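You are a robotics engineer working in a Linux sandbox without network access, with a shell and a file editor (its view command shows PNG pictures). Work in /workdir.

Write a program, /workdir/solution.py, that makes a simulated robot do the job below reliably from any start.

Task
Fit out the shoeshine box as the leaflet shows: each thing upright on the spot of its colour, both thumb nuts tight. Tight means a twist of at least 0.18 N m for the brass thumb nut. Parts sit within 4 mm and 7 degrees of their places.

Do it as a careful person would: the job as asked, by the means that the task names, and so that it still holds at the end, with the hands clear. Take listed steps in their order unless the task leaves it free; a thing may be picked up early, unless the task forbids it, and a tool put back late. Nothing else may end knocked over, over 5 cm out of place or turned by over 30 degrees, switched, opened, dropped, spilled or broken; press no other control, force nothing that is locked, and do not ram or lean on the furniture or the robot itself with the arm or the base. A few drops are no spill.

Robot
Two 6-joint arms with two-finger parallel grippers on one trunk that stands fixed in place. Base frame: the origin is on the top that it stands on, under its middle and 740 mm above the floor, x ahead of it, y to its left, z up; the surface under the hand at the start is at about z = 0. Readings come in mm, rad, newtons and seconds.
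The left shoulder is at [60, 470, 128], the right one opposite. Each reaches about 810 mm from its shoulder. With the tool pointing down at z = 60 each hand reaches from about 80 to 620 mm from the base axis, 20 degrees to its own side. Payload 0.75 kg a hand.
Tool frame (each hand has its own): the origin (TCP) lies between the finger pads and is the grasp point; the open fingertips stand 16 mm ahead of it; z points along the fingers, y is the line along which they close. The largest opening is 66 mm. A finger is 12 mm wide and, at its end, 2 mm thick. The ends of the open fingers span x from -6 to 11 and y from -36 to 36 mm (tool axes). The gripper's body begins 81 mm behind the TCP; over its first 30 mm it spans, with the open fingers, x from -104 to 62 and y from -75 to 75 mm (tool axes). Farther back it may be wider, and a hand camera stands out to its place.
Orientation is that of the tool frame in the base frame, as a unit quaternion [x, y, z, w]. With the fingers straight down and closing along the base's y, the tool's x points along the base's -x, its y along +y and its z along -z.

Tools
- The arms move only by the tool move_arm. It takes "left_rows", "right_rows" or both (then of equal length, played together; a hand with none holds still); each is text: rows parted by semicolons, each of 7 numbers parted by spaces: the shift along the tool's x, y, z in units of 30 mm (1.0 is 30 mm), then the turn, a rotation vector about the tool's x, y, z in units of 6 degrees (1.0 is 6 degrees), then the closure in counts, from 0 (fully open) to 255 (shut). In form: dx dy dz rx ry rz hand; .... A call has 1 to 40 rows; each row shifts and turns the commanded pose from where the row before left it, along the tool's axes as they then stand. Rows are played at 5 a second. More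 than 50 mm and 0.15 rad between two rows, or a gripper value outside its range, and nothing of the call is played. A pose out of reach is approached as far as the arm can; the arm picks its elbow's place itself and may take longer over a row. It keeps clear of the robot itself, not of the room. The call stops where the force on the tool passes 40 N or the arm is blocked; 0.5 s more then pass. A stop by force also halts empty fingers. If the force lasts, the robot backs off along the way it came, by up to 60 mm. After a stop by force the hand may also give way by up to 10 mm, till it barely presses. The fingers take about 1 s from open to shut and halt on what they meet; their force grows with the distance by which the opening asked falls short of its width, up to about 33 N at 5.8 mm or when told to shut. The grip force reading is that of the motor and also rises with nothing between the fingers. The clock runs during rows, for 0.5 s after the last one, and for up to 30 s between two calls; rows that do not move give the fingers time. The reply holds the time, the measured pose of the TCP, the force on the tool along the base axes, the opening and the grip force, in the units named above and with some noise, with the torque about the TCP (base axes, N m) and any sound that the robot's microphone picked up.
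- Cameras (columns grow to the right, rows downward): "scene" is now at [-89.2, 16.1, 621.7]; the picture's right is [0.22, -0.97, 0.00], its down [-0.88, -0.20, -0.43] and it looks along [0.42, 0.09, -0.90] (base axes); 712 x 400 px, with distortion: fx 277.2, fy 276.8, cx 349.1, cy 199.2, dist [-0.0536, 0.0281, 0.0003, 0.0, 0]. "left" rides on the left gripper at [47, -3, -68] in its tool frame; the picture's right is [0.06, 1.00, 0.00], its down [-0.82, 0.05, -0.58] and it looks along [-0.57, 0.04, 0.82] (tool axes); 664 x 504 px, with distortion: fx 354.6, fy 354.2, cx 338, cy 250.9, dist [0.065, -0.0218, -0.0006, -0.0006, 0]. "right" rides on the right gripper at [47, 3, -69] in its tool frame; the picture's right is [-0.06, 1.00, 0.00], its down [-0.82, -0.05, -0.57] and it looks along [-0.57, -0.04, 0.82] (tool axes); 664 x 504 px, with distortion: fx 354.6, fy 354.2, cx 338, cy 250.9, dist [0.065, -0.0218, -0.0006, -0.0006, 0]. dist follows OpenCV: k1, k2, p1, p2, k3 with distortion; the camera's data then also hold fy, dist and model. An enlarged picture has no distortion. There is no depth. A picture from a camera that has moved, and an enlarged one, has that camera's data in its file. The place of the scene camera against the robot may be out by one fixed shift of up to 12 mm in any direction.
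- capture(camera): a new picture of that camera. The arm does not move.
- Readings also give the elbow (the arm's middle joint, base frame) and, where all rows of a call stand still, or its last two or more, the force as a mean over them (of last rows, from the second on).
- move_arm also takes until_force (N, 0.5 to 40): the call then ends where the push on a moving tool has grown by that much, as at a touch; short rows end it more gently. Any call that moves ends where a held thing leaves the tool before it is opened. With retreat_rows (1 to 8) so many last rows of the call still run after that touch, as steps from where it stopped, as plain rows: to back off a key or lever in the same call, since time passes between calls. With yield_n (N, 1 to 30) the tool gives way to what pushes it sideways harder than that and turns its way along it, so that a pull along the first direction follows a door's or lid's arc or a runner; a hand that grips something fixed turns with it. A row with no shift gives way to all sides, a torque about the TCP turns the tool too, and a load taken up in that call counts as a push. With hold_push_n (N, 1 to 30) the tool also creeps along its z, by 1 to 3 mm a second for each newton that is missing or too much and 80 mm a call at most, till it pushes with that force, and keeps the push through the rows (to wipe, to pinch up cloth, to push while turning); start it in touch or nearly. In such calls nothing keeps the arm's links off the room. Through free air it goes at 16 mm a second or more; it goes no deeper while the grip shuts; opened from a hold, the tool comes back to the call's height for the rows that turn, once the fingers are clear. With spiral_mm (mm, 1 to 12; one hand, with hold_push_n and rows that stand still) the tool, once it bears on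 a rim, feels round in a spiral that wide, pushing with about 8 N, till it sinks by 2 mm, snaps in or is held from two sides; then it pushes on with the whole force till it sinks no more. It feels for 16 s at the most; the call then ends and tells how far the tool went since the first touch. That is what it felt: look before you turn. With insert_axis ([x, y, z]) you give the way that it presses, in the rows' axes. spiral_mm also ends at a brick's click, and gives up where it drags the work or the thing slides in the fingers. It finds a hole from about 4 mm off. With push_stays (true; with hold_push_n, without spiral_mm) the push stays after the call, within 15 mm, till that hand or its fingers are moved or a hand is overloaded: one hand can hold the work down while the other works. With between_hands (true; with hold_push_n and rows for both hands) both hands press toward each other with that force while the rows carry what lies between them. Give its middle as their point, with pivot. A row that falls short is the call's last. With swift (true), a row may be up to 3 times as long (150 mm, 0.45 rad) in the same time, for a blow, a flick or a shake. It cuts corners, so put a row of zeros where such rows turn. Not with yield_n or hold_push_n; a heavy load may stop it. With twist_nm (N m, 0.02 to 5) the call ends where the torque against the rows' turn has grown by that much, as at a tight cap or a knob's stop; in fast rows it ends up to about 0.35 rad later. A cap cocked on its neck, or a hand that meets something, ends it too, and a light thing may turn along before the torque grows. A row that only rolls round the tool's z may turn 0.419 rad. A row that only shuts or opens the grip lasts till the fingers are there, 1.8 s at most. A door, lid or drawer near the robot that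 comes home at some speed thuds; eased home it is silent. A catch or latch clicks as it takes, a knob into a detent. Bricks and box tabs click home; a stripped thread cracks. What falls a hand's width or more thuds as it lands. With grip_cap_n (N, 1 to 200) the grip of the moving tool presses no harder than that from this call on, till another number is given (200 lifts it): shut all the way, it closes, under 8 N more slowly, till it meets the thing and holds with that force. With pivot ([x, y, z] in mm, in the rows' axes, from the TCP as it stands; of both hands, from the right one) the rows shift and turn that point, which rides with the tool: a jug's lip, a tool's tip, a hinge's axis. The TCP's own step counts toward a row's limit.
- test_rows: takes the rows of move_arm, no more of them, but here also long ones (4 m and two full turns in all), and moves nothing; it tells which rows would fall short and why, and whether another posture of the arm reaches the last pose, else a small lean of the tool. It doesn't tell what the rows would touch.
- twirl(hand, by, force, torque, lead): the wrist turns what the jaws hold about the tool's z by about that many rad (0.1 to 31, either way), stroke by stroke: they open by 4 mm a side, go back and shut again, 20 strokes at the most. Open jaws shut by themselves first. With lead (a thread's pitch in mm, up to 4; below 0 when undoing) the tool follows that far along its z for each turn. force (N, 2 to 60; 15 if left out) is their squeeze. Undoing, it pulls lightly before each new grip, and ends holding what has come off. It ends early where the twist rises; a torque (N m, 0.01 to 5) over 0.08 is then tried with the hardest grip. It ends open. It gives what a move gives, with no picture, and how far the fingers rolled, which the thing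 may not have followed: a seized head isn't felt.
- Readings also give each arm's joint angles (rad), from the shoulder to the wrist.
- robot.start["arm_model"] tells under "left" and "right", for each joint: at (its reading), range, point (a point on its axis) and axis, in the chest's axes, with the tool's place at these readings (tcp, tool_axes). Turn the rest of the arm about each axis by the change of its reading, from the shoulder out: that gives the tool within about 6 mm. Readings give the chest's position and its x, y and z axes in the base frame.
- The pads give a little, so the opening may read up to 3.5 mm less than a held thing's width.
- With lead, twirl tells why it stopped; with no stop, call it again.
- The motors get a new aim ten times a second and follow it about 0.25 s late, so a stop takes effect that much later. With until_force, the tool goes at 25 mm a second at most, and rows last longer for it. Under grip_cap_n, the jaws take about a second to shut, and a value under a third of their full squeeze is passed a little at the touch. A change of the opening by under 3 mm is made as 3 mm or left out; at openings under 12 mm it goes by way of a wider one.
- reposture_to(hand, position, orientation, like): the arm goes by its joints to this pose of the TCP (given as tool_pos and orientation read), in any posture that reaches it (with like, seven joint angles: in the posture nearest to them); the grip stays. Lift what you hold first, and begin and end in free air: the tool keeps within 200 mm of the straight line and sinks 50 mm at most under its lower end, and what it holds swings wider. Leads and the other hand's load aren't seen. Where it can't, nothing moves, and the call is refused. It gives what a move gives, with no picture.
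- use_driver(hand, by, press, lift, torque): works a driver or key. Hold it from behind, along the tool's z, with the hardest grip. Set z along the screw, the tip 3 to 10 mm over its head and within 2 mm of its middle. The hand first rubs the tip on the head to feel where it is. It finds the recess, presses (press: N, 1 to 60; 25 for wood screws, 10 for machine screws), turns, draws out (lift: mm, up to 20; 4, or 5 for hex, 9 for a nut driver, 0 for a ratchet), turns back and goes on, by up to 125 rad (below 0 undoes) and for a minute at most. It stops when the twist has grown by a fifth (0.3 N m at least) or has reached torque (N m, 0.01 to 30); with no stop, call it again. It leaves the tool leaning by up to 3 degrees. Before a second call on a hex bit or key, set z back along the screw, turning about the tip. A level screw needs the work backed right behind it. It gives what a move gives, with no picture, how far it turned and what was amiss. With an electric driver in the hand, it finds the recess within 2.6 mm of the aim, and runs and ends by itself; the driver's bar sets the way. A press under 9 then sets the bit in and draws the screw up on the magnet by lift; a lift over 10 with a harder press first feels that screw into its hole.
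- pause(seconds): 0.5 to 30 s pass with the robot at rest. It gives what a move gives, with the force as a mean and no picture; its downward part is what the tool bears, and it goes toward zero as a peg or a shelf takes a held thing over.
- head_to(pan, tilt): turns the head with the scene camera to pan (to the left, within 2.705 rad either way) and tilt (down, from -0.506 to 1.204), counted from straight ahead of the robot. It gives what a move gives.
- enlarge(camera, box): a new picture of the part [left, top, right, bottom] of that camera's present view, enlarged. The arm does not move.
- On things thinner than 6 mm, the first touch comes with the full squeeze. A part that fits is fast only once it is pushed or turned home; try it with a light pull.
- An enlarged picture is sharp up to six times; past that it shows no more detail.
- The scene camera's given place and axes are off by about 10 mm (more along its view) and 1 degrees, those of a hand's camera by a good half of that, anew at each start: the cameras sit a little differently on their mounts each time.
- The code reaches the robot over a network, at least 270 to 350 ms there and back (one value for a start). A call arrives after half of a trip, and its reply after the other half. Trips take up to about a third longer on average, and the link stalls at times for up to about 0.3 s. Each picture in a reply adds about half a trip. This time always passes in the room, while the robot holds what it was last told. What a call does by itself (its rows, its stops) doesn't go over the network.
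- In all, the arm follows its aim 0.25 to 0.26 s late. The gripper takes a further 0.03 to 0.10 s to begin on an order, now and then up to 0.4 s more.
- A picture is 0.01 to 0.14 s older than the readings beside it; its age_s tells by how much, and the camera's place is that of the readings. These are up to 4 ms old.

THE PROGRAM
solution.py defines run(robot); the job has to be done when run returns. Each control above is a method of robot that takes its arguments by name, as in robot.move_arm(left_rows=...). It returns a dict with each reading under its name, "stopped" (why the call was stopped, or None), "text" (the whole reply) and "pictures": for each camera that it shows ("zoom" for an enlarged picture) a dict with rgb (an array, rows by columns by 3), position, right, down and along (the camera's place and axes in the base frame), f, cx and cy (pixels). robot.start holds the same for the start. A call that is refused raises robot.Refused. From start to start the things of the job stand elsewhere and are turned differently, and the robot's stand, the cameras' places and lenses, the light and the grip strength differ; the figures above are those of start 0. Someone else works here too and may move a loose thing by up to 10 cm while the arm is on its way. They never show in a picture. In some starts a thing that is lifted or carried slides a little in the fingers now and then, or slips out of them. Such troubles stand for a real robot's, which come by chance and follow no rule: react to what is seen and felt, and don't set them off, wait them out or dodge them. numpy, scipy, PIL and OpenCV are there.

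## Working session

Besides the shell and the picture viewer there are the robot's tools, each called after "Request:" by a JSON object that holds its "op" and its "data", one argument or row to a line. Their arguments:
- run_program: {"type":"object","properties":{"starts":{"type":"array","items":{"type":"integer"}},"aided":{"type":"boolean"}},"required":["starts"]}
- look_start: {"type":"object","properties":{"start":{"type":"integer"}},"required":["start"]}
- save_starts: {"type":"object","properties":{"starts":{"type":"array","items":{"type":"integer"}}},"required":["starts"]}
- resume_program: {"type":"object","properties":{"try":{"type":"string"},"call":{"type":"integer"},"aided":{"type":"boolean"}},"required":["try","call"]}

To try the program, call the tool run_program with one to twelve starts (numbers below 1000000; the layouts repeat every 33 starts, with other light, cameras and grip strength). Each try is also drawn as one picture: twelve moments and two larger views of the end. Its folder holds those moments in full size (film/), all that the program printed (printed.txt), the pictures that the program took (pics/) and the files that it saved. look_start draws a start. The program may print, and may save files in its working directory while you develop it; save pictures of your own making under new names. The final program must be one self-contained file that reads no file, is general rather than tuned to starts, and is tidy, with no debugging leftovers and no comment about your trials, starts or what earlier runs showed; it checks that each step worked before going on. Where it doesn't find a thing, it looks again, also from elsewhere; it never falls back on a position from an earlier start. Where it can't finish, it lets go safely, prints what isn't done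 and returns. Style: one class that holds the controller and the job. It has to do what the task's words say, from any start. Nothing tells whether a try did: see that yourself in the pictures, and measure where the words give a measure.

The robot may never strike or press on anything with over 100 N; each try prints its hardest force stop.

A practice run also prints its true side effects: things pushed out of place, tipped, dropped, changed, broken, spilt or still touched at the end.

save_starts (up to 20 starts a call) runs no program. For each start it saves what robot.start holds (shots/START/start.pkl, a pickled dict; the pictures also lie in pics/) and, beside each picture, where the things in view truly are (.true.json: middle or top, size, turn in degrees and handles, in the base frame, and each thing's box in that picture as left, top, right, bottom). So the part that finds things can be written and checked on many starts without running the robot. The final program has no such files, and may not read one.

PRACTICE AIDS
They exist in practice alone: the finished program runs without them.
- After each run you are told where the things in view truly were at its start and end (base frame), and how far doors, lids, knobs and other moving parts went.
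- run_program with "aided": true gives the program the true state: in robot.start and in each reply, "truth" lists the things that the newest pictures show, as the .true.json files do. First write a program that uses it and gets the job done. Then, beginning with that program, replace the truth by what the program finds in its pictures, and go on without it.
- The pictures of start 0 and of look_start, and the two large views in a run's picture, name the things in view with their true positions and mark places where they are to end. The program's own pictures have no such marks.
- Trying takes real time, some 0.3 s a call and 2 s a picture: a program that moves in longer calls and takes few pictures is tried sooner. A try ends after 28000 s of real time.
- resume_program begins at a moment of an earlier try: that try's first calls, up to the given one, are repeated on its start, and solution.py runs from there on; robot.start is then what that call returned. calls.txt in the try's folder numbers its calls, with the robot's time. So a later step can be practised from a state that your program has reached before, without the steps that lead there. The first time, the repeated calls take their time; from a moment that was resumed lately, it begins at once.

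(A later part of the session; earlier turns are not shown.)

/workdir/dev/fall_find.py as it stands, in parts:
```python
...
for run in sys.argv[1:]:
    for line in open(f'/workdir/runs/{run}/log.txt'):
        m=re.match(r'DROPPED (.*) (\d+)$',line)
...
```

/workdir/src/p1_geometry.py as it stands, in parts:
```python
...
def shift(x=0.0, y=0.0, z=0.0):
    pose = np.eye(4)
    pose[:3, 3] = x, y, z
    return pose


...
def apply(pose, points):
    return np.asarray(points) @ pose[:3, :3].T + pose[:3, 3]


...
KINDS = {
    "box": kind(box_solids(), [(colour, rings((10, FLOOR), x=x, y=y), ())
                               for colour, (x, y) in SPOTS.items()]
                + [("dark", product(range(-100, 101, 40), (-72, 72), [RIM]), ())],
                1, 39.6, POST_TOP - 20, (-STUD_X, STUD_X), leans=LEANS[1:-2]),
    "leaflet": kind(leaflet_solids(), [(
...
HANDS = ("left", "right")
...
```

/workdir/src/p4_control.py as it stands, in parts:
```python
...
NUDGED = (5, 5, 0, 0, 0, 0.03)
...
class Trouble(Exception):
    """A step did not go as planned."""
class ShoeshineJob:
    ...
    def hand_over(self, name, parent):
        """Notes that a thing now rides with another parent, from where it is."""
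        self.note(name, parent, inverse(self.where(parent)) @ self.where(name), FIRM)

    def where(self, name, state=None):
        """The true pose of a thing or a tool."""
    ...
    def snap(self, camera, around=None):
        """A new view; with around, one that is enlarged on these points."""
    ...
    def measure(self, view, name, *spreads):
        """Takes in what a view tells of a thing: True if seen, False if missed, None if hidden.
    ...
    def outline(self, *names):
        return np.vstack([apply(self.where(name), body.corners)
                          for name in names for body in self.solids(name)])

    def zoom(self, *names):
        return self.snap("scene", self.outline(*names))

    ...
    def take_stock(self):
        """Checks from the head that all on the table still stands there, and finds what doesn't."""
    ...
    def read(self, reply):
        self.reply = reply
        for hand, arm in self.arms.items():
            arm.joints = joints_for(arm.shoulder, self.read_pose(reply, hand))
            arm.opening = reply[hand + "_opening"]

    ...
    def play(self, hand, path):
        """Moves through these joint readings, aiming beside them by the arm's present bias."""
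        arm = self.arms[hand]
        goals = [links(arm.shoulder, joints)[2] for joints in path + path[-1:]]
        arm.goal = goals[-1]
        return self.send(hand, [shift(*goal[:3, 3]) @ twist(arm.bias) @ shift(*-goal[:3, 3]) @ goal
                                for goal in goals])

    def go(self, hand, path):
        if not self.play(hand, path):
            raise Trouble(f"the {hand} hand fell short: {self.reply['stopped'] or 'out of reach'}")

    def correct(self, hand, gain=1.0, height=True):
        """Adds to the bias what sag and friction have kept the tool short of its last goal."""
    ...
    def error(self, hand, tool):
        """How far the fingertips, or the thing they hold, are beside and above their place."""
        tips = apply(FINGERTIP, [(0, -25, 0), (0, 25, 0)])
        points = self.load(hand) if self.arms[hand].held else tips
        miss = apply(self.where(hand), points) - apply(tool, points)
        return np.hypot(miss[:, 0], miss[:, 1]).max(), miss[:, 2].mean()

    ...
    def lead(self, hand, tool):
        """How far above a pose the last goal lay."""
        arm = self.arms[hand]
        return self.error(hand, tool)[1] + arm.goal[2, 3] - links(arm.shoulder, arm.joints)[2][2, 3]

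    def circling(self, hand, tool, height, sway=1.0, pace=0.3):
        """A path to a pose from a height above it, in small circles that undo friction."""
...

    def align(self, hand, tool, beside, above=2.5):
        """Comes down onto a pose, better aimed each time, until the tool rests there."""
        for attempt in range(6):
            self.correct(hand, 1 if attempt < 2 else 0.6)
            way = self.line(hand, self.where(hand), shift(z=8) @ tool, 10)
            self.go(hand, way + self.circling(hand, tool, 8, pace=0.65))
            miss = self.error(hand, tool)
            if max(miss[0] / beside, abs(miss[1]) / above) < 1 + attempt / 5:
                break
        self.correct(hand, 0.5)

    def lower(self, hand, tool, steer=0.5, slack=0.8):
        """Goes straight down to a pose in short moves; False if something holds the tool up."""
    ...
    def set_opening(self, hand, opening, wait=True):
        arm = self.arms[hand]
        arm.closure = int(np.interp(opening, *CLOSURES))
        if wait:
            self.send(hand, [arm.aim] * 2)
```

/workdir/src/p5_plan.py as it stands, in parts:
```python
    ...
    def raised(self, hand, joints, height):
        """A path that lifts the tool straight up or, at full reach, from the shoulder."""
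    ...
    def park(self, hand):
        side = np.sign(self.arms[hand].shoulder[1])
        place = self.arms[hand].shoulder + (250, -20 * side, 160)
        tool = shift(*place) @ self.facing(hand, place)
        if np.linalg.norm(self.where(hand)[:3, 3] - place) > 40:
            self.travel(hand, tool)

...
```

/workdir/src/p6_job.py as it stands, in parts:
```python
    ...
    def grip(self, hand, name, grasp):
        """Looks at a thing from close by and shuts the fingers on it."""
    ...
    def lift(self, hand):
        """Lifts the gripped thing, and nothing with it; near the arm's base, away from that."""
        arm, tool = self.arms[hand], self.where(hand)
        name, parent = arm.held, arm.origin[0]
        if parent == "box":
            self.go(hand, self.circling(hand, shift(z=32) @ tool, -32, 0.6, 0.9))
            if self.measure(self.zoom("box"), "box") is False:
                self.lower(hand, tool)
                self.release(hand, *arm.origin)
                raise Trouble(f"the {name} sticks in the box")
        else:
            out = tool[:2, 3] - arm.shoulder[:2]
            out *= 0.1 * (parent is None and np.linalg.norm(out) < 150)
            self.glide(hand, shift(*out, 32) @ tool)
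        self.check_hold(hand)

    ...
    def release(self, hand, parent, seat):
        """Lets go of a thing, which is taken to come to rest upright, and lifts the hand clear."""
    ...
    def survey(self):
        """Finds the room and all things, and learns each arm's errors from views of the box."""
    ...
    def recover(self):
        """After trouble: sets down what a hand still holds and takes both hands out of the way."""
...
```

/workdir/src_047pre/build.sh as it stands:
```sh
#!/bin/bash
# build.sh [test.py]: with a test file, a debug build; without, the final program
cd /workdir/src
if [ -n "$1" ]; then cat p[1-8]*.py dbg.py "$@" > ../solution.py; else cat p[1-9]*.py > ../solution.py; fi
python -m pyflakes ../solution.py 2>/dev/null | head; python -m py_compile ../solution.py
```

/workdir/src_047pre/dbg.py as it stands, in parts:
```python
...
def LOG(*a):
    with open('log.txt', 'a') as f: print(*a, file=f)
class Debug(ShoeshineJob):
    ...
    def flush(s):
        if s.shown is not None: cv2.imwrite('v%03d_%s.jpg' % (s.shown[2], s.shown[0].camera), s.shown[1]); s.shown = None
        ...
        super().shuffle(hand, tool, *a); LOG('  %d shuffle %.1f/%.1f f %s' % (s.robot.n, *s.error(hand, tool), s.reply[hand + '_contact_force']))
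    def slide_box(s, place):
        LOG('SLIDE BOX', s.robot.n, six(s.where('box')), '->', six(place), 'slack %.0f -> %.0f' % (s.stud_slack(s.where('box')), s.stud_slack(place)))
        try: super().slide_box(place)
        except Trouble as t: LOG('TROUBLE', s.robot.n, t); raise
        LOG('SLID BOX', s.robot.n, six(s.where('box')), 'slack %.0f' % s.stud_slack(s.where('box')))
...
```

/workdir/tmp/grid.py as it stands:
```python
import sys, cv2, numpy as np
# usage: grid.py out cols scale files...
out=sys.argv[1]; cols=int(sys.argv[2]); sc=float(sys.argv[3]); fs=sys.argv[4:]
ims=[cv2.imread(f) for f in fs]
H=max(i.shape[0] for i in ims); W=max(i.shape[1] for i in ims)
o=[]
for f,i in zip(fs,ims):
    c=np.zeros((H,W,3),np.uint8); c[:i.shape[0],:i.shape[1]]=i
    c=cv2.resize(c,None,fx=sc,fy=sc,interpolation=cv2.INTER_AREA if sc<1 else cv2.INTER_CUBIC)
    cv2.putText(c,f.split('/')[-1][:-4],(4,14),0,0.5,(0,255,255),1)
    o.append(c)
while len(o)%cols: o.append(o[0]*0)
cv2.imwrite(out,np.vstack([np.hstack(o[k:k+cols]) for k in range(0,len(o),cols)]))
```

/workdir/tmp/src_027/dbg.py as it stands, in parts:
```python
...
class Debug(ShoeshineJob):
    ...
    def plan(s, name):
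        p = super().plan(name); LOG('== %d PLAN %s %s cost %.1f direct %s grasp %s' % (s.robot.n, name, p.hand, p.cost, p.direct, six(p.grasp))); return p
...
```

View /workdir/tmp/g.png

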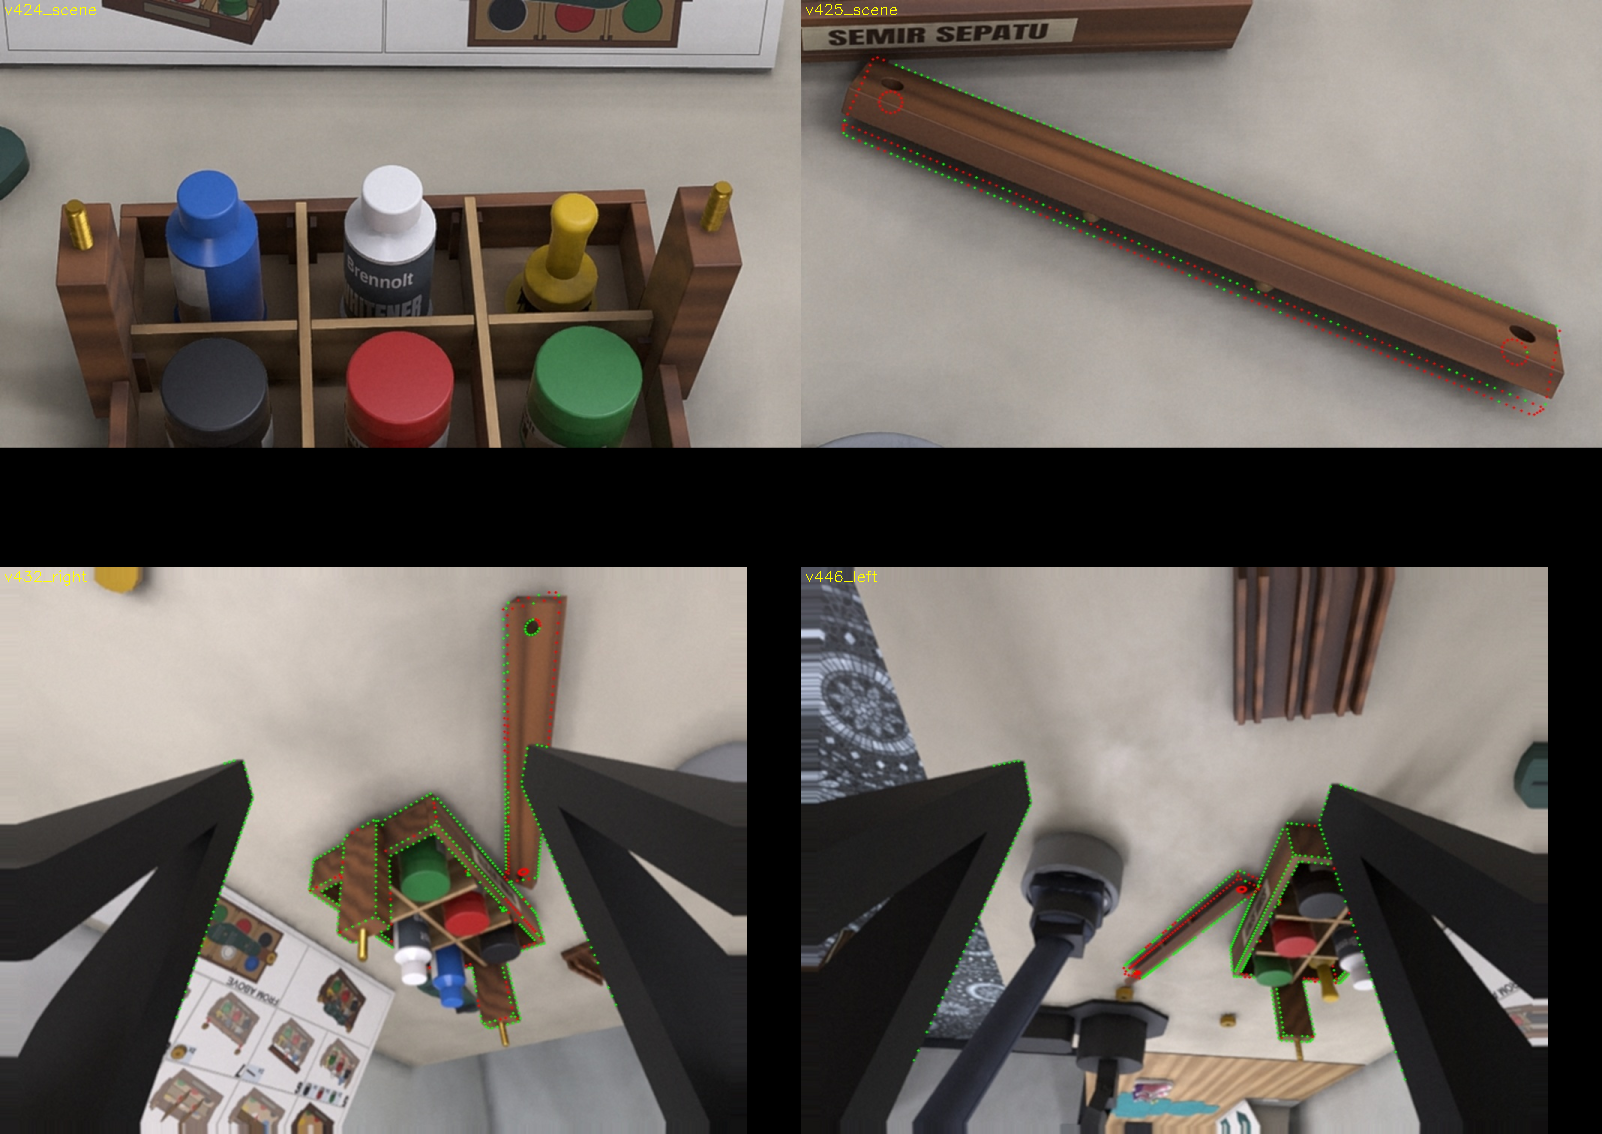

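```bash
cd /workdir; for f in runs/0[2-4]*_*/log.txt; do awk -v f=$f '/PLAN/{p=$5" "$6; n=$2} /^TROUBLE.*(held thing left|has slipped out)/{ print f, n, $2, p}' $f; done | sed 's/runs\///; s/\/log.txt//' | paste - - -; echo; awk '/PLAN/{p=$0} /^TROUBLE/{print p; print}' runs/047_start142/log.txt | cut -c1-150
```

```text
039_start2 78 93 white bottle	042_start2 228 243 nut 2	042_start2 228 the nut 2
044_start113 611 626 nut 2	045_start121 356 373 green jar	047_start125 401 416 bar right
047_start140 380 393 red jar	047_start142 408 421 black jar	047_start142 649 665 nut 2
047_start142 680 693 nut 2	047_start142 795 814 nut 2	047_start155 324 340 green jar

== 134 t323 PLAN short divider 1 right cost 0.7 direct True grasp [-40.1 0.0 40.0 | 0.0 170.3 0.0]
TROUBLE 156 the short divider 1 sticks in the box
== 162 t394 PLAN short divider 2 right cost 4.0 direct True grasp [45.4 -0.0 40.7 | -169.7 0.0 60.0]
TROUBLE 192 the short divider 2 has turned in the fingers
== 396 t933 PLAN black jar right cost 0.8 direct True grasp [1.6 0.9 58.0 | -44.1 164.7 3.8]
TROUBLE 401 the black jar is not where it was
== 408 t958 PLAN black jar right cost 1.0 direct True grasp [2.8 4.9 56.7 | 84.4 -146.2 9.3]
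TROUBLE 421 the right hand fell short: stopped in row 5 (right hand): the held thing left the tool; the commanded pose is now the measured one
== 649 t1511 PLAN nut 2 right cost 0.7 direct True grasp [4.8 2.8 19.8 | -46.6 173.9 0.0]
TROUBLE 665 the right arm stopped on its way: stopped in row 5 (right hand): the held thing left the tool; the commanded pose is now the measured one
== 680 t1560 PLAN nut 2 right cost 2.5 direct RIGHTS grasp [8.7 2.3 15.7 | 18.4 -140.0 6.5]
TROUBLE 693 the right hand fell short: stopped in row 5 (right hand): the held thing left the tool; the commanded pose is now the measured one
== 795 t1828 PLAN nut 2 right cost 0.7 direct True grasp [-0.1 -0.3 19.8 | 155.9 90.0 -0.0]
TROUBLE 814 the right arm stopped on its way: stopped in row 5 (right hand): the held thing left the tool; the commanded pose is now the measured one
```

```bash
cd /workdir; cp -r src src_047; cat src/t11.py; python - <<'E'
def sub(path, old, new):
    path='src/'+path
    s=open(path).read(); assert s.count(old)==1, (path, old, s.count(old)); open(path,'w').write(s.replace(old,new))
sub('p6_job.py', """            self.go(hand, self.circling(hand, shift(z=32) @ tool, -32, 0.6, 0.9))
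            if self.measure(self.zoom("box"), "box") is False:
                self.lower(hand, tool)
                self.release(hand, *arm.origin)
                raise Trouble(f"the {name} sticks in the box")
""", """            for height in (14, 44):
                self.draw_out(hand, tool, height)
                if self.measure(self.zoom("box"), "box", NUDGED) is False:
                    self.lower(hand, tool)
                    self.release(hand, *arm.origin)
                    raise Trouble(f"the {name} sticks in the box")
""")
sub('p4_control.py', """    def align(self, hand, tool, beside, above=2.5):
""", """    def draw_out(self, hand, tool, height):
        \"\"\"Circles straight up from a pose in short spells, till the tool is so high above it.\"\"\"
        asked = self.lead(hand, tool)
        while self.error(hand, tool)[1] < height and asked < height + 30:
            asked += 7
            self.go(hand, self.circling(hand, shift(z=asked) @ tool, -7, 0.5, 1))
            self.correct(hand, 0.7, height=False)

    def align(self, hand, tool, beside, above=2.5):
""")
sub('dbg.py', """    def slide_box(s, place):
""", """    def draw_out(s, hand, tool, *a):
        s.trace = []; super().draw_out(hand, tool, *a); LOG('  %d draw_out %s' % (s.robot.n, ' '.join('%.1f/%.1f(%.0f)' % e for e in s.trace)))
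    def slide_box(s, place):
""")
E
cat > src/t14.py <<'E'
def run(robot):
    j = Debug(robot); j.keep = False; j.survey(); k = int(os.getcwd().split('start')[-1]); rng = np.random.default_rng(k)
    for name in ('bar', 'footrest', ['long divider', 'short divider 2', 'short divider 1'][k % 3]):
        try:
            j.take_stock(); p = j.plan(name); h = p.hand; j.park(HANDS[h == 'left']); j.grip(h, name, p.grasp); j.lift(h)
            up = rng.choice([0, 40, 70, 100]) if 'div' in name else rng.choice([40, 70, 100])
            if up: j.play(h, j.raised(h, j.arms[h].joints, up)[1:])
            z = j.outline(name)[:, 2].min()
            j.set_opening(h, KINDS[name].width + 3); j.set_opening(h, KINDS[name].width + 20)
            j.arms[h].held = None; j.hand_over(name, None); j.missing.add(name); j.play(h, j.raised(h, j.arms[h].joints, 40)[1:]); j.park(h)
            j.keep = True; j.snap('scene', apply(j.where(name), [(-130, -130, -z), (130, 130, -z), (130, -130, -z), (-130, 130, -z)])); j.flush(); j.keep = False
            print(name, 'dropped from %.0f' % z, 'pic', j.robot.n)
        except Trouble as t: print(name, t); j.recover()
E
src/build.sh t14.py
```

```text
class Dropper(Debug):
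    spoiled = set()
    def to_do(s): return [n for n in ('brush', 'white bottle', 'blue bottle', 'green jar') if n not in s.done]
    def bring(s, hand, places):
        arm = s.arms[hand]; name = arm.held
        if name not in s.spoiled:
            s.spoiled.add(name); s.play(hand, s.raised(hand, arm.joints, 45)[1:])
            if 'jar' in name:
                with suppress(Trouble): s.glide(hand, s.where(hand) @ turn(y=0.75 if np.pi - tilt_of(s.where(hand)) > 0.3 else -0.75))
            s.set_opening(hand, arm.opening + 5, wait=False); s.play(hand, s.raised(hand, arm.joints, 60)[1:]); s.set_opening(hand, 0)
            raise Trouble('DROPPED ' + name)
        return super().bring(hand, places)
def run(robot):
    j = Dropper(robot); j.run(); j.verdict()
```

Request:
{"op": "run_program", "data": {
  "starts": [200,201,202,203,204,205,206,207,208],
  "aided": true
}}

```text
start 200: the program ran to its end; ended at 227 s after 114 calls; force stops 0; side effects: none; picture: runs/048_start200/film.png
truly, at the start (base frame, mm): shoeshine box middle [385.0, 55.0, 74.0], turned -80.0 degrees; long divider middle [314.0, 349.0, 34.0], turned -74.0 degrees; short divider middle [247.0, 330.0, 34.0], turned -74.0 degrees; short divider middle [281.0, 340.0, 34.0], turned -74.0 degrees; blue cleaner bottle middle [122.0, -158.0, 48.0], turned -90.0 degrees; white whitener bottle middle [357.0, -337.0, 48.0], turned 99.0 degrees; yellow dauber brush middle [461.0, -219.0, 39.0], turned 177.0 degrees; black cream jar middle [234.0, -259.0, 28.0], turned -53.0 degrees; red cream jar middle [432.0, -359.0, 28.0], turned 109.0 degrees; green cream jar middle [184.0, -385.0, 28.0], turned -28.0 degrees; bridge bar middle [207.0, 52.0, 12.0], turned -77.0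 degrees; green footrest middle [439.0, 356.0, 11.0], turned -118.0 degrees; brass thumb nut middle [112.0, -77.0, 8.0], turned -154.0 degrees; brass thumb nut middle [251.0, -153.0, 8.0], turned -119.0 degrees; wooden divider holder middle [281.0, 340.0, 13.0], turned -74.0 degrees; leaflet middle [636.0, -8.0, 133.0], turned -90.0 degrees
truly, at the end (base frame, mm): shoeshine box middle [385.0, 55.0, 74.0], turned -80.0 degrees; long divider middle [310.0, 349.0, 34.0], turned -74.0 degrees; short divider middle [242.0, 330.0, 34.0], turned -74.0 degrees; short divider middle [275.0, 341.0, 34.0], turned -74.0 degrees; blue cleaner bottle middle [122.0, -158.0, 48.0], turned -90.0 degrees; white whitener bottle middle [357.0, -337.0, 48.0], turned 99.0 degrees; yellow dauber brush middle [461.0, -219.0, 39.0], turned 177.0 degrees; black cream jar middle [234.0, -259.0, 28.0], turned -53.0 degrees; red cream jar middle [432.0, -359.0, 28.0], turned 109.0 degrees; green cream jar middle [184.0, -385.0, 28.0], turned -28.0 degrees; bridge bar middle [202.0, 64.0, 12.0], turned -77.0 degrees; green footrest middle [430.0, 353.0, 11.0], turned -113.0 degrees; brass thumb nut middle [112.0, -77.0, 8.0], turned -154.0 degrees; brass thumb nut middle [251.0, -153.0, 8.0], turned -119.0 degrees; wooden divider holder middle [276.0, 340.0, 13.0], turned -74.0 degrees
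bar dropped from 38 pic 66
footrest dropped from 71 pic 90
short divider 1 dropped from 36 pic 114

start 201: the program ran to its end; ended at 235 s after 109 calls; force stops 0; side effects: none; picture: runs/048_start201/film.png
truly, at the start (base frame, mm): shoeshine box middle [331.0, 68.0, 74.0], turned -88.0 degrees; long divider middle [288.0, 337.0, 34.0], turned -99.0 degrees; short divider middle [219.0, 348.0, 34.0], turned -99.0 degrees; short divider middle [254.0, 342.0, 34.0], turned -99.0 degrees; blue cleaner bottle middle [423.0, -376.0, 48.0], turned 73.0 degrees; white whitener bottle middle [302.0, -281.0, 48.0], turned -113.0 degrees; yellow dauber brush middle [465.0, 13.0, 39.0], turned 104.0 degrees; black cream jar middle [388.0, -122.0, 28.0], turned -6.0 degrees; red cream jar middle [407.0, -213.0, 28.0], turned 94.0 degrees; green cream jar middle [78.0, -162.0, 28.0], turned 141.0 degrees; bridge bar middle [105.0, 245.0, 12.0], turned 106.0 degrees; green footrest middle [382.0, 348.0, 11.0], turned 98.0 degrees; brass thumb nut middle [469.0, -114.0, 8.0], turned 164.0 degrees; brass thumb nut middle [510.0, -211.0, 8.0], turned -108.0 degrees; wooden divider holder middle [254.0, 342.0, 13.0], turned -99.0 degrees; leaflet middle [619.0, 91.0, 133.0], turned -91.0 degrees
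truly, at the end (base frame, mm): shoeshine box middle [331.0, 68.0, 74.0], turned -88.0 degrees; long divider middle [283.0, 339.0, 34.0], turned -99.0 degrees; short divider middle [214.0, 349.0, 34.0], turned -99.0 degrees; short divider middle [249.0, 344.0, 34.0], turned -99.0 degrees; blue cleaner bottle middle [423.0, -376.0, 48.0], turned 73.0 degrees; white whitener bottle middle [302.0, -281.0, 48.0], turned -113.0 degrees; yellow dauber brush middle [465.0, 13.0, 39.0], turned 104.0 degrees; black cream jar middle [388.0, -122.0, 28.0], turned -6.0 degrees; red cream jar middle [407.0, -213.0, 28.0], turned 94.0 degrees; green cream jar middle [78.0, -162.0, 28.0], turned 141.0 degrees; bridge bar middle [106.0, 249.0, 12.0], turned 102.0 degrees; green footrest middle [367.0, 353.0, 11.0], turned 92.0 degrees; brass thumb nut middle [469.0, -114.0, 8.0], turned 164.0 degrees; brass thumb nut middle [510.0, -211.0, 8.0], turned -108.0 degrees; wooden divider holder middle [249.0, 344.0, 13.0], turned -99.0 degrees
bar dropped from 56 pic 61
footrest dropped from 106 pic 87
long divider dropped from 36 pic 109

start 202: the program ran to its end; ended at 240 s after 115 calls; force stops 0; side effects: none; picture: runs/048_start202/film.png
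truly, at the start (base frame, mm): shoeshine box middle [337.0, 71.0, 74.0], turned -90.0 degrees; long divider middle [275.0, 374.0, 34.0], turned -90.0 degrees; short divider middle [205.0, 374.0, 34.0], turned -90.0 degrees; short divider middle [240.0, 374.0, 34.0], turned -90.0 degrees; blue cleaner bottle middle [335.0, -284.0, 48.0], turned -179.0 degrees; white whitener bottle middle [568.0, -121.0, 48.0], turned 87.0 degrees; yellow dauber brush middle [303.0, -357.0, 39.0], turned 116.0 degrees; black cream jar middle [166.0, -162.0, 28.0], turned -26.0 degrees; red cream jar middle [394.0, -181.0, 28.0], turned -56.0 degrees; green cream jar middle [309.0, -109.0, 28.0], turned 79.0 degrees; bridge bar middle [188.0, 109.0, 12.0], turned 95.0 degrees; green footrest middle [397.0, 320.0, 11.0], turned -150.0 degrees; brass thumb nut middle [479.0, 88.0, 8.0], turned -56.0 degrees; brass thumb nut middle [151.0, -66.0, 8.0], turned -16.0 degrees; wooden divider holder middle [240.0, 374.0, 13.0], turned -90.0 degrees; leaflet middle [628.0, 154.0, 133.0], turned -89.0 degrees
truly, at the end (base frame, mm): shoeshine box middle [337.0, 71.0, 74.0], turned -90.0 degrees; long divider middle [272.0, 374.0, 34.0], turned -90.0 degrees; short divider middle [218.0, 382.0, 35.0], turned -90.0 degrees; short divider middle [239.0, 375.0, 34.0], turned -90.0 degrees; blue cleaner bottle middle [335.0, -284.0, 48.0], turned -179.0 degrees; white whitener bottle middle [568.0, -121.0, 48.0], turned 87.0 degrees; yellow dauber brush middle [303.0, -357.0, 39.0], turned 116.0 degrees; black cream jar middle [166.0, -162.0, 28.0], turned -26.0 degrees; red cream jar middle [394.0, -181.0, 28.0], turned -56.0 degrees; green cream jar middle [309.0, -109.0, 28.0], turned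 79.0 degrees; bridge bar middle [183.0, 122.0, 12.0], turned 96.0 degrees; green footrest middle [376.0, 336.0, 11.0], turned -143.0 degrees; brass thumb nut middle [479.0, 88.0, 8.0], turned -56.0 degrees; brass thumb nut middle [151.0, -66.0, 8.0], turned -16.0 degrees; wooden divider holder middle [237.0, 375.0, 13.0], turned -90.0 degrees
bar dropped from 41 pic 66
footrest dropped from 75 pic 91
short divider 2 dropped from 71 pic 115

start 203: the program ran to its end; ended at 245 s after 108 calls; force stops 0; side effects: none; picture: runs/048_start203/film.png
truly, at the start (base frame, mm): shoeshine box middle [354.0, -89.0, 74.0], turned 92.0 degrees; long divider middle [301.0, 318.0, 34.0], turned -90.0 degrees; short divider middle [231.0, 318.0, 34.0], turned -90.0 degrees; short divider middle [266.0, 318.0, 34.0], turned -90.0 degrees; blue cleaner bottle middle [557.0, -444.0, 48.0], turned -55.0 degrees; white whitener bottle middle [322.0, -275.0, 48.0], turned -89.0 degrees; yellow dauber brush middle [365.0, -415.0, 39.0], turned 121.0 degrees; black cream jar middle [420.0, -305.0, 28.0], turned 170.0 degrees; red cream jar middle [181.0, -161.0, 28.0], turned 69.0 degrees; green cream jar middle [90.0, -241.0, 28.0], turned -88.0 degrees; bridge bar middle [158.0, 97.0, 12.0], turned -124.0 degrees; green footrest middle [416.0, 120.0, 11.0], turned -9.0 degrees; brass thumb nut middle [187.0, -251.0, 8.0], turned 77.0 degrees; brass thumb nut middle [137.0, -356.0, 8.0], turned -125.0 degrees; leaflet middle [628.0, 45.0, 133.0], turned -92.0 degrees; wooden divider holder middle [266.0, 318.0, 13.0], turned -90.0 degrees
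truly, at the end (base frame, mm): shoeshine box middle [354.0, -89.0, 74.0], turned 92.0 degrees; long divider middle [301.0, 319.0, 34.0], turned -90.0 degrees; short divider middle [229.0, 319.0, 34.0], turned -90.0 degrees; short divider middle [280.0, 327.0, 35.0], turned -90.0 degrees; blue cleaner bottle middle [557.0, -444.0, 48.0], turned -55.0 degrees; white whitener bottle middle [322.0, -275.0, 48.0], turned -89.0 degrees; yellow dauber brush middle [365.0, -415.0, 39.0], turned 121.0 degrees; black cream jar middle [420.0, -305.0, 28.0], turned 170.0 degrees; red cream jar middle [181.0, -161.0, 28.0], turned 69.0 degrees; green cream jar middle [90.0, -241.0, 28.0], turned -88.0 degrees; bridge bar middle [159.0, 82.0, 12.0], turned -125.0 degrees; green footrest middle [410.0, 130.0, 11.0], turned -9.0 degrees; brass thumb nut middle [187.0, -251.0, 8.0], turned 77.0 degrees; brass thumb nut middle [137.0, -356.0, 8.0], turned -125.0 degrees; wooden divider holder middle [264.0, 319.0, 13.0], turned -90.0 degrees
bar dropped from 30 pic 60
footrest dropped from 90 pic 84
short divider 1 dropped from 127 pic 108

start 204: the program ran to its end; ended at 238 s after 108 calls; force stops 0; side effects: none; picture: runs/048_start204/film.png
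truly, at the start (base frame, mm): shoeshine box middle [334.0, 5.0, 74.0], turned -89.0 degrees; long divider middle [266.0, 336.0, 34.0], turned -87.0 degrees; short divider middle [196.0, 332.0, 34.0], turned -87.0 degrees; short divider middle [231.0, 334.0, 34.0], turned -87.0 degrees; blue cleaner bottle middle [444.0, -420.0, 48.0], turned -174.0 degrees; white whitener bottle middle [355.0, -335.0, 48.0], turned -121.0 degrees; yellow dauber brush middle [150.0, -214.0, 39.0], turned -95.0 degrees; black cream jar middle [301.0, -243.0, 28.0], turned -111.0 degrees; red cream jar middle [482.0, -279.0, 28.0], turned 180.0 degrees; green cream jar middle [427.0, -205.0, 28.0], turned 71.0 degrees; bridge bar middle [218.0, 33.0, 12.0], turned -91.0 degrees; green footrest middle [36.0, 219.0, 11.0], turned -63.0 degrees; brass thumb nut middle [476.0, -62.0, 8.0], turned 17.0 degrees; brass thumb nut middle [156.0, -87.0, 8.0], turned 180.0 degrees; leaflet middle [612.0, 74.0, 133.0], turned -90.0 degrees; wooden divider holder middle [231.0, 334.0, 13.0], turned -87.0 degrees
truly, at the end (base frame, mm): shoeshine box middle [334.0, 5.0, 74.0], turned -89.0 degrees; long divider middle [296.0, 340.0, 3.0], turned -89.0 degrees; short divider middle [192.0, 332.0, 34.0], turned -86.0 degrees; short divider middle [227.0, 334.0, 34.0], turned -87.0 degrees; blue cleaner bottle middle [444.0, -420.0, 48.0], turned -174.0 degrees; white whitener bottle middle [355.0, -335.0, 48.0], turned -121.0 degrees; yellow dauber brush middle [150.0, -214.0, 39.0], turned -95.0 degrees; black cream jar middle [301.0, -243.0, 28.0], turned -111.0 degrees; red cream jar middle [482.0, -279.0, 28.0], turned 180.0 degrees; green cream jar middle [427.0, -205.0, 28.0], turned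 71.0 degrees; bridge bar middle [210.0, 45.0, 12.0], turned -95.0 degrees; green footrest middle [44.0, 230.0, 11.0], turned -64.0 degrees; brass thumb nut middle [476.0, -62.0, 8.0], turned 17.0 degrees; brass thumb nut middle [156.0, -87.0, 8.0], turned 180.0 degrees; wooden divider holder middle [227.0, 334.0, 13.0], turned -86.0 degrees
bar dropped from 95 pic 60
footrest dropped from 85 pic 84
long divider dropped from 126 pic 108

start 205: the program ran to its end; ended at 245 s after 115 calls; force stops 0; side effects: none; picture: runs/048_start205/film.png
truly, at the start (base frame, mm): shoeshine box middle [330.0, 32.0, 74.0], turned -96.0 degrees; long divider middle [323.0, 333.0, 34.0], turned -78.0 degrees; short divider middle [255.0, 319.0, 34.0], turned -78.0 degrees; short divider middle [289.0, 326.0, 34.0], turned -78.0 degrees; blue cleaner bottle middle [379.0, -195.0, 48.0], turned -90.0 degrees; white whitener bottle middle [395.0, -311.0, 48.0], turned 10.0 degrees; yellow dauber brush middle [128.0, -171.0, 39.0], turned -105.0 degrees; black cream jar middle [197.0, -96.0, 28.0], turned -102.0 degrees; red cream jar middle [318.0, -268.0, 28.0], turned 125.0 degrees; green cream jar middle [516.0, -259.0, 28.0], turned 154.0 degrees; bridge bar middle [144.0, 98.0, 12.0], turned -102.0 degrees; green footrest middle [532.0, 423.0, 11.0], turned 54.0 degrees; brass thumb nut middle [302.0, -398.0, 8.0], turned -66.0 degrees; brass thumb nut middle [201.0, -272.0, 8.0], turned -71.0 degrees; leaflet middle [586.0, 75.0, 133.0], turned -76.0 degrees; wooden divider holder middle [289.0, 326.0, 13.0], turned -78.0 degrees
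truly, at the end (base frame, mm): shoeshine box middle [330.0, 32.0, 74.0], turned -96.0 degrees; long divider middle [321.0, 334.0, 34.0], turned -78.0 degrees; short divider middle [267.0, 327.0, 35.0], turned -78.0 degrees; short divider middle [288.0, 326.0, 34.0], turned -78.0 degrees; blue cleaner bottle middle [379.0, -195.0, 48.0], turned -90.0 degrees; white whitener bottle middle [395.0, -311.0, 48.0], turned 10.0 degrees; yellow dauber brush middle [128.0, -171.0, 39.0], turned -105.0 degrees; black cream jar middle [197.0, -96.0, 28.0], turned -102.0 degrees; red cream jar middle [318.0, -268.0, 28.0], turned 125.0 degrees; green cream jar middle [516.0, -259.0, 28.0], turned 154.0 degrees; bridge bar middle [145.0, 106.0, 12.0], turned -106.0 degrees; green footrest middle [518.0, 430.0, 11.0], turned 47.0 degrees; brass thumb nut middle [302.0, -398.0, 8.0], turned -66.0 degrees; brass thumb nut middle [201.0, -272.0, 8.0], turned -71.0 degrees; wooden divider holder middle [286.0, 326.0, 13.0], turned -78.0 degrees
bar dropped from 74 pic 66
footrest dropped from 99 pic 91
short divider 2 dropped from 99 pic 115

start 206: the program ran to its end; ended at 252 s after 109 calls; force stops 0; side effects: none; picture: runs/048_start206/film.png
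truly, at the start (base frame, mm): shoeshine box middle [367.0, -26.0, 74.0], turned -94.0 degrees; long divider middle [225.0, 284.0, 34.0], turned -90.0 degrees; short divider middle [155.0, 283.0, 34.0], turned -90.0 degrees; short divider middle [190.0, 283.0, 34.0], turned -90.0 degrees; blue cleaner bottle middle [332.0, -433.0, 48.0], turned -48.0 degrees; white whitener bottle middle [473.0, -348.0, 48.0], turned 162.0 degrees; yellow dauber brush middle [259.0, -320.0, 39.0], turned -153.0 degrees; black cream jar middle [81.0, -208.0, 28.0], turned 98.0 degrees; red cream jar middle [386.0, -310.0, 28.0], turned 90.0 degrees; green cream jar middle [404.0, -233.0, 28.0], turned -58.0 degrees; bridge bar middle [192.0, -2.0, 12.0], turned -73.0 degrees; green footrest middle [405.0, 236.0, 11.0], turned 100.0 degrees; brass thumb nut middle [202.0, -212.0, 8.0], turned 144.0 degrees; brass thumb nut middle [460.0, -432.0, 8.0], turned -104.0 degrees; wooden divider holder middle [190.0, 283.0, 13.0], turned -90.0 degrees; leaflet middle [631.0, -117.0, 133.0], turned -90.0 degrees
truly, at the end (base frame, mm): shoeshine box middle [367.0, -26.0, 74.0], turned -94.0 degrees; long divider middle [220.0, 285.0, 34.0], turned -90.0 degrees; short divider middle [148.0, 284.0, 34.0], turned -90.0 degrees; short divider middle [160.0, 292.0, 33.0], turned -89.0 degrees; blue cleaner bottle middle [332.0, -433.0, 48.0], turned -48.0 degrees; white whitener bottle middle [473.0, -348.0, 48.0], turned 162.0 degrees; yellow dauber brush middle [259.0, -320.0, 39.0], turned -153.0 degrees; black cream jar middle [81.0, -208.0, 28.0], turned 98.0 degrees; red cream jar middle [386.0, -310.0, 28.0], turned 90.0 degrees; green cream jar middle [404.0, -233.0, 28.0],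 turned -58.0 degrees; bridge bar middle [182.0, -16.0, 12.0], turned -71.0 degrees; green footrest middle [382.0, 244.0, 11.0], turned 108.0 degrees; brass thumb nut middle [202.0, -212.0, 8.0], turned 144.0 degrees; brass thumb nut middle [460.0, -432.0, 8.0], turned -104.0 degrees; wooden divider holder middle [185.0, 285.0, 13.0], turned -90.0 degrees
bar dropped from 60 pic 60
footrest dropped from 98 pic 84
short divider 1 dropped from 97 pic 109

start 207: the program ran to its end; ended at 234 s after 110 calls; force stops 0; side effects: none; picture: runs/048_start207/film.png
truly, at the start (base frame, mm): shoeshine box middle [404.0, 3.0, 74.0], turned 88.0 degrees; long divider middle [278.0, 313.0, 34.0], turned -89.0 degrees; short divider middle [209.0, 312.0, 34.0], turned -89.0 degrees; short divider middle [244.0, 312.0, 34.0], turned -89.0 degrees; blue cleaner bottle middle [41.0, -148.0, 48.0], turned -124.0 degrees; white whitener bottle middle [323.0, -214.0, 48.0], turned 30.0 degrees; yellow dauber brush middle [222.0, -239.0, 39.0], turned 180.0 degrees; black cream jar middle [77.0, -244.0, 28.0], turned 22.0 degrees; red cream jar middle [261.0, -28.0, 28.0], turned 31.0 degrees; green cream jar middle [253.0, -458.0, 28.0], turned -68.0 degrees; bridge bar middle [157.0, 37.0, 12.0], turned 105.0 degrees; green footrest middle [416.0, 363.0, 11.0], turned 170.0 degrees; brass thumb nut middle [492.0, -423.0, 8.0], turned -32.0 degrees; brass thumb nut middle [370.0, -383.0, 8.0], turned -86.0 degrees; wooden divider holder middle [244.0, 312.0, 13.0], turned -89.0 degrees; leaflet middle [621.0, -7.0, 133.0], turned -86.0 degrees
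truly, at the end (base frame, mm): shoeshine box middle [404.0, 3.0, 74.0], turned 88.0 degrees; long divider middle [268.0, 316.0, 48.0], turned -89.0 degrees; short divider middle [205.0, 312.0, 34.0], turned -89.0 degrees; short divider middle [240.0, 313.0, 34.0], turned -89.0 degrees; blue cleaner bottle middle [41.0, -148.0, 48.0], turned -124.0 degrees; white whitener bottle middle [323.0, -214.0, 48.0], turned 30.0 degrees; yellow dauber brush middle [222.0, -239.0, 39.0], turned 180.0 degrees; black cream jar middle [77.0, -244.0, 28.0], turned 22.0 degrees; red cream jar middle [261.0, -28.0, 28.0], turned 31.0 degrees; green cream jar middle [253.0, -458.0, 28.0], turned -68.0 degrees; bridge bar middle [155.0, 49.0, 12.0], turned 105.0 degrees; green footrest middle [402.0, 362.0, 11.0], turned 173.0 degrees; brass thumb nut middle [492.0, -423.0, 8.0], turned -32.0 degrees; brass thumb nut middle [370.0, -383.0, 8.0], turned -86.0 degrees; wooden divider holder middle [240.0, 313.0, 13.0], turned -89.0 degrees
bar dropped from 28 pic 61
footrest dropped from 45 pic 85
long divider dropped from 66 pic 110

start 208: the program ran to its end; ended at 220 s after 104 calls; force stops 0; side effects: none; picture: runs/048_start208/film.png
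truly, at the start (base frame, mm): shoeshine box middle [337.0, -67.0, 74.0], turned -89.0 degrees; long divider middle [221.0, 264.0, 34.0], turned -85.0 degrees; short divider middle [151.0, 258.0, 34.0], turned -85.0 degrees; short divider middle [186.0, 261.0, 34.0], turned -85.0 degrees; blue cleaner bottle middle [316.0, -408.0, 48.0], turned -170.0 degrees; white whitener bottle middle [184.0, -264.0, 48.0], turned 138.0 degrees; yellow dauber brush middle [319.0, -252.0, 39.0], turned 134.0 degrees; black cream jar middle [472.0, -187.0, 28.0], turned 86.0 degrees; red cream jar middle [458.0, -96.0, 28.0], turned 174.0 degrees; green cream jar middle [462.0, -381.0, 28.0], turned -161.0 degrees; bridge bar middle [185.0, -26.0, 12.0], turned -81.0 degrees; green footrest middle [355.0, 268.0, 11.0], turned -68.0 degrees; brass thumb nut middle [238.0, -378.0, 8.0], turned 8.0 degrees; brass thumb nut middle [388.0, -297.0, 8.0], turned -108.0 degrees; wooden divider holder middle [186.0, 261.0, 13.0], turned -85.0 degrees
truly, at the end (base frame, mm): shoeshine box middle [337.0, -67.0, 74.0], turned -89.0 degrees; long divider middle [221.0, 264.0, 34.0], turned -85.0 degrees; short divider middle [151.0, 258.0, 34.0], turned -85.0 degrees; short divider middle [186.0, 261.0, 34.0], turned -85.0 degrees; blue cleaner bottle middle [316.0, -408.0, 48.0], turned -170.0 degrees; white whitener bottle middle [184.0, -264.0, 48.0], turned 138.0 degrees; yellow dauber brush middle [319.0, -252.0, 39.0], turned 134.0 degrees; black cream jar middle [472.0, -187.0, 28.0], turned 86.0 degrees; red cream jar middle [458.0, -96.0, 28.0], turned 174.0 degrees; green cream jar middle [462.0, -381.0, 28.0], turned -161.0 degrees; bridge bar middle [182.0, -33.0, 12.0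], turned -81.0 degrees; green footrest middle [351.0, 279.0, 11.0], turned -85.0 degrees; brass thumb nut middle [238.0, -378.0, 8.0], turned 8.0 degrees; brass thumb nut middle [388.0, -297.0, 8.0], turned -108.0 degrees; wooden divider holder middle [186.0, 261.0, 13.0], turned -85.0 degrees
bar dropped from 95 pic 63
footrest dropped from 107 pic 87
short divider 2 the left hand has no clear way
```

```bash
cd /workdir; python tmp/grid.py tmp/g.png 3 0.5 runs/048_start202/v115_scene.jpg runs/048_start203/v108_scene.jpg runs/048_start204/v108_scene.jpg runs/048_start205/v115_scene.jpg runs/048_start206/v109_scene.jpg runs/048_start207/v110_scene.jpg; tail -12 runs/048_start208/log.txt | cut -c1-200
```

```text
  84 opening 63.0 -> 63.5 force 0.0
   90 scene seeks footrest/0: 0.96@356,276 0.77@356,276 0.56@364,228 0.55@348,316 0.50@360,244
      guesses 1.95  |  0.99 n300 s1.1 
   91 scene sees footrest: True  0.99 n300 s1.1   OFF 1.9 -1.6 -0.2 yaw 0.1
   94 left sees holder: True  0.93 n443 s0.9   OFF 1.0 -1.2 -0.0 yaw -0.7
   94 left sees short divider 2: True  0.99 n103 s0.8   OFF 0.9 -0.7 -0.1 yaw -0.6
  95 opening 17.0 -> 17.4 force 0.1
RECOVER 95
  96 opening 23.4 -> 23.5 force 0.0
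  98 opening 66.0 -> 65.5 force 0.0
  99 opening 58.2 -> 58.3 force 0.0
  101 opening 66.0 -> 66.1 force 0.0
```

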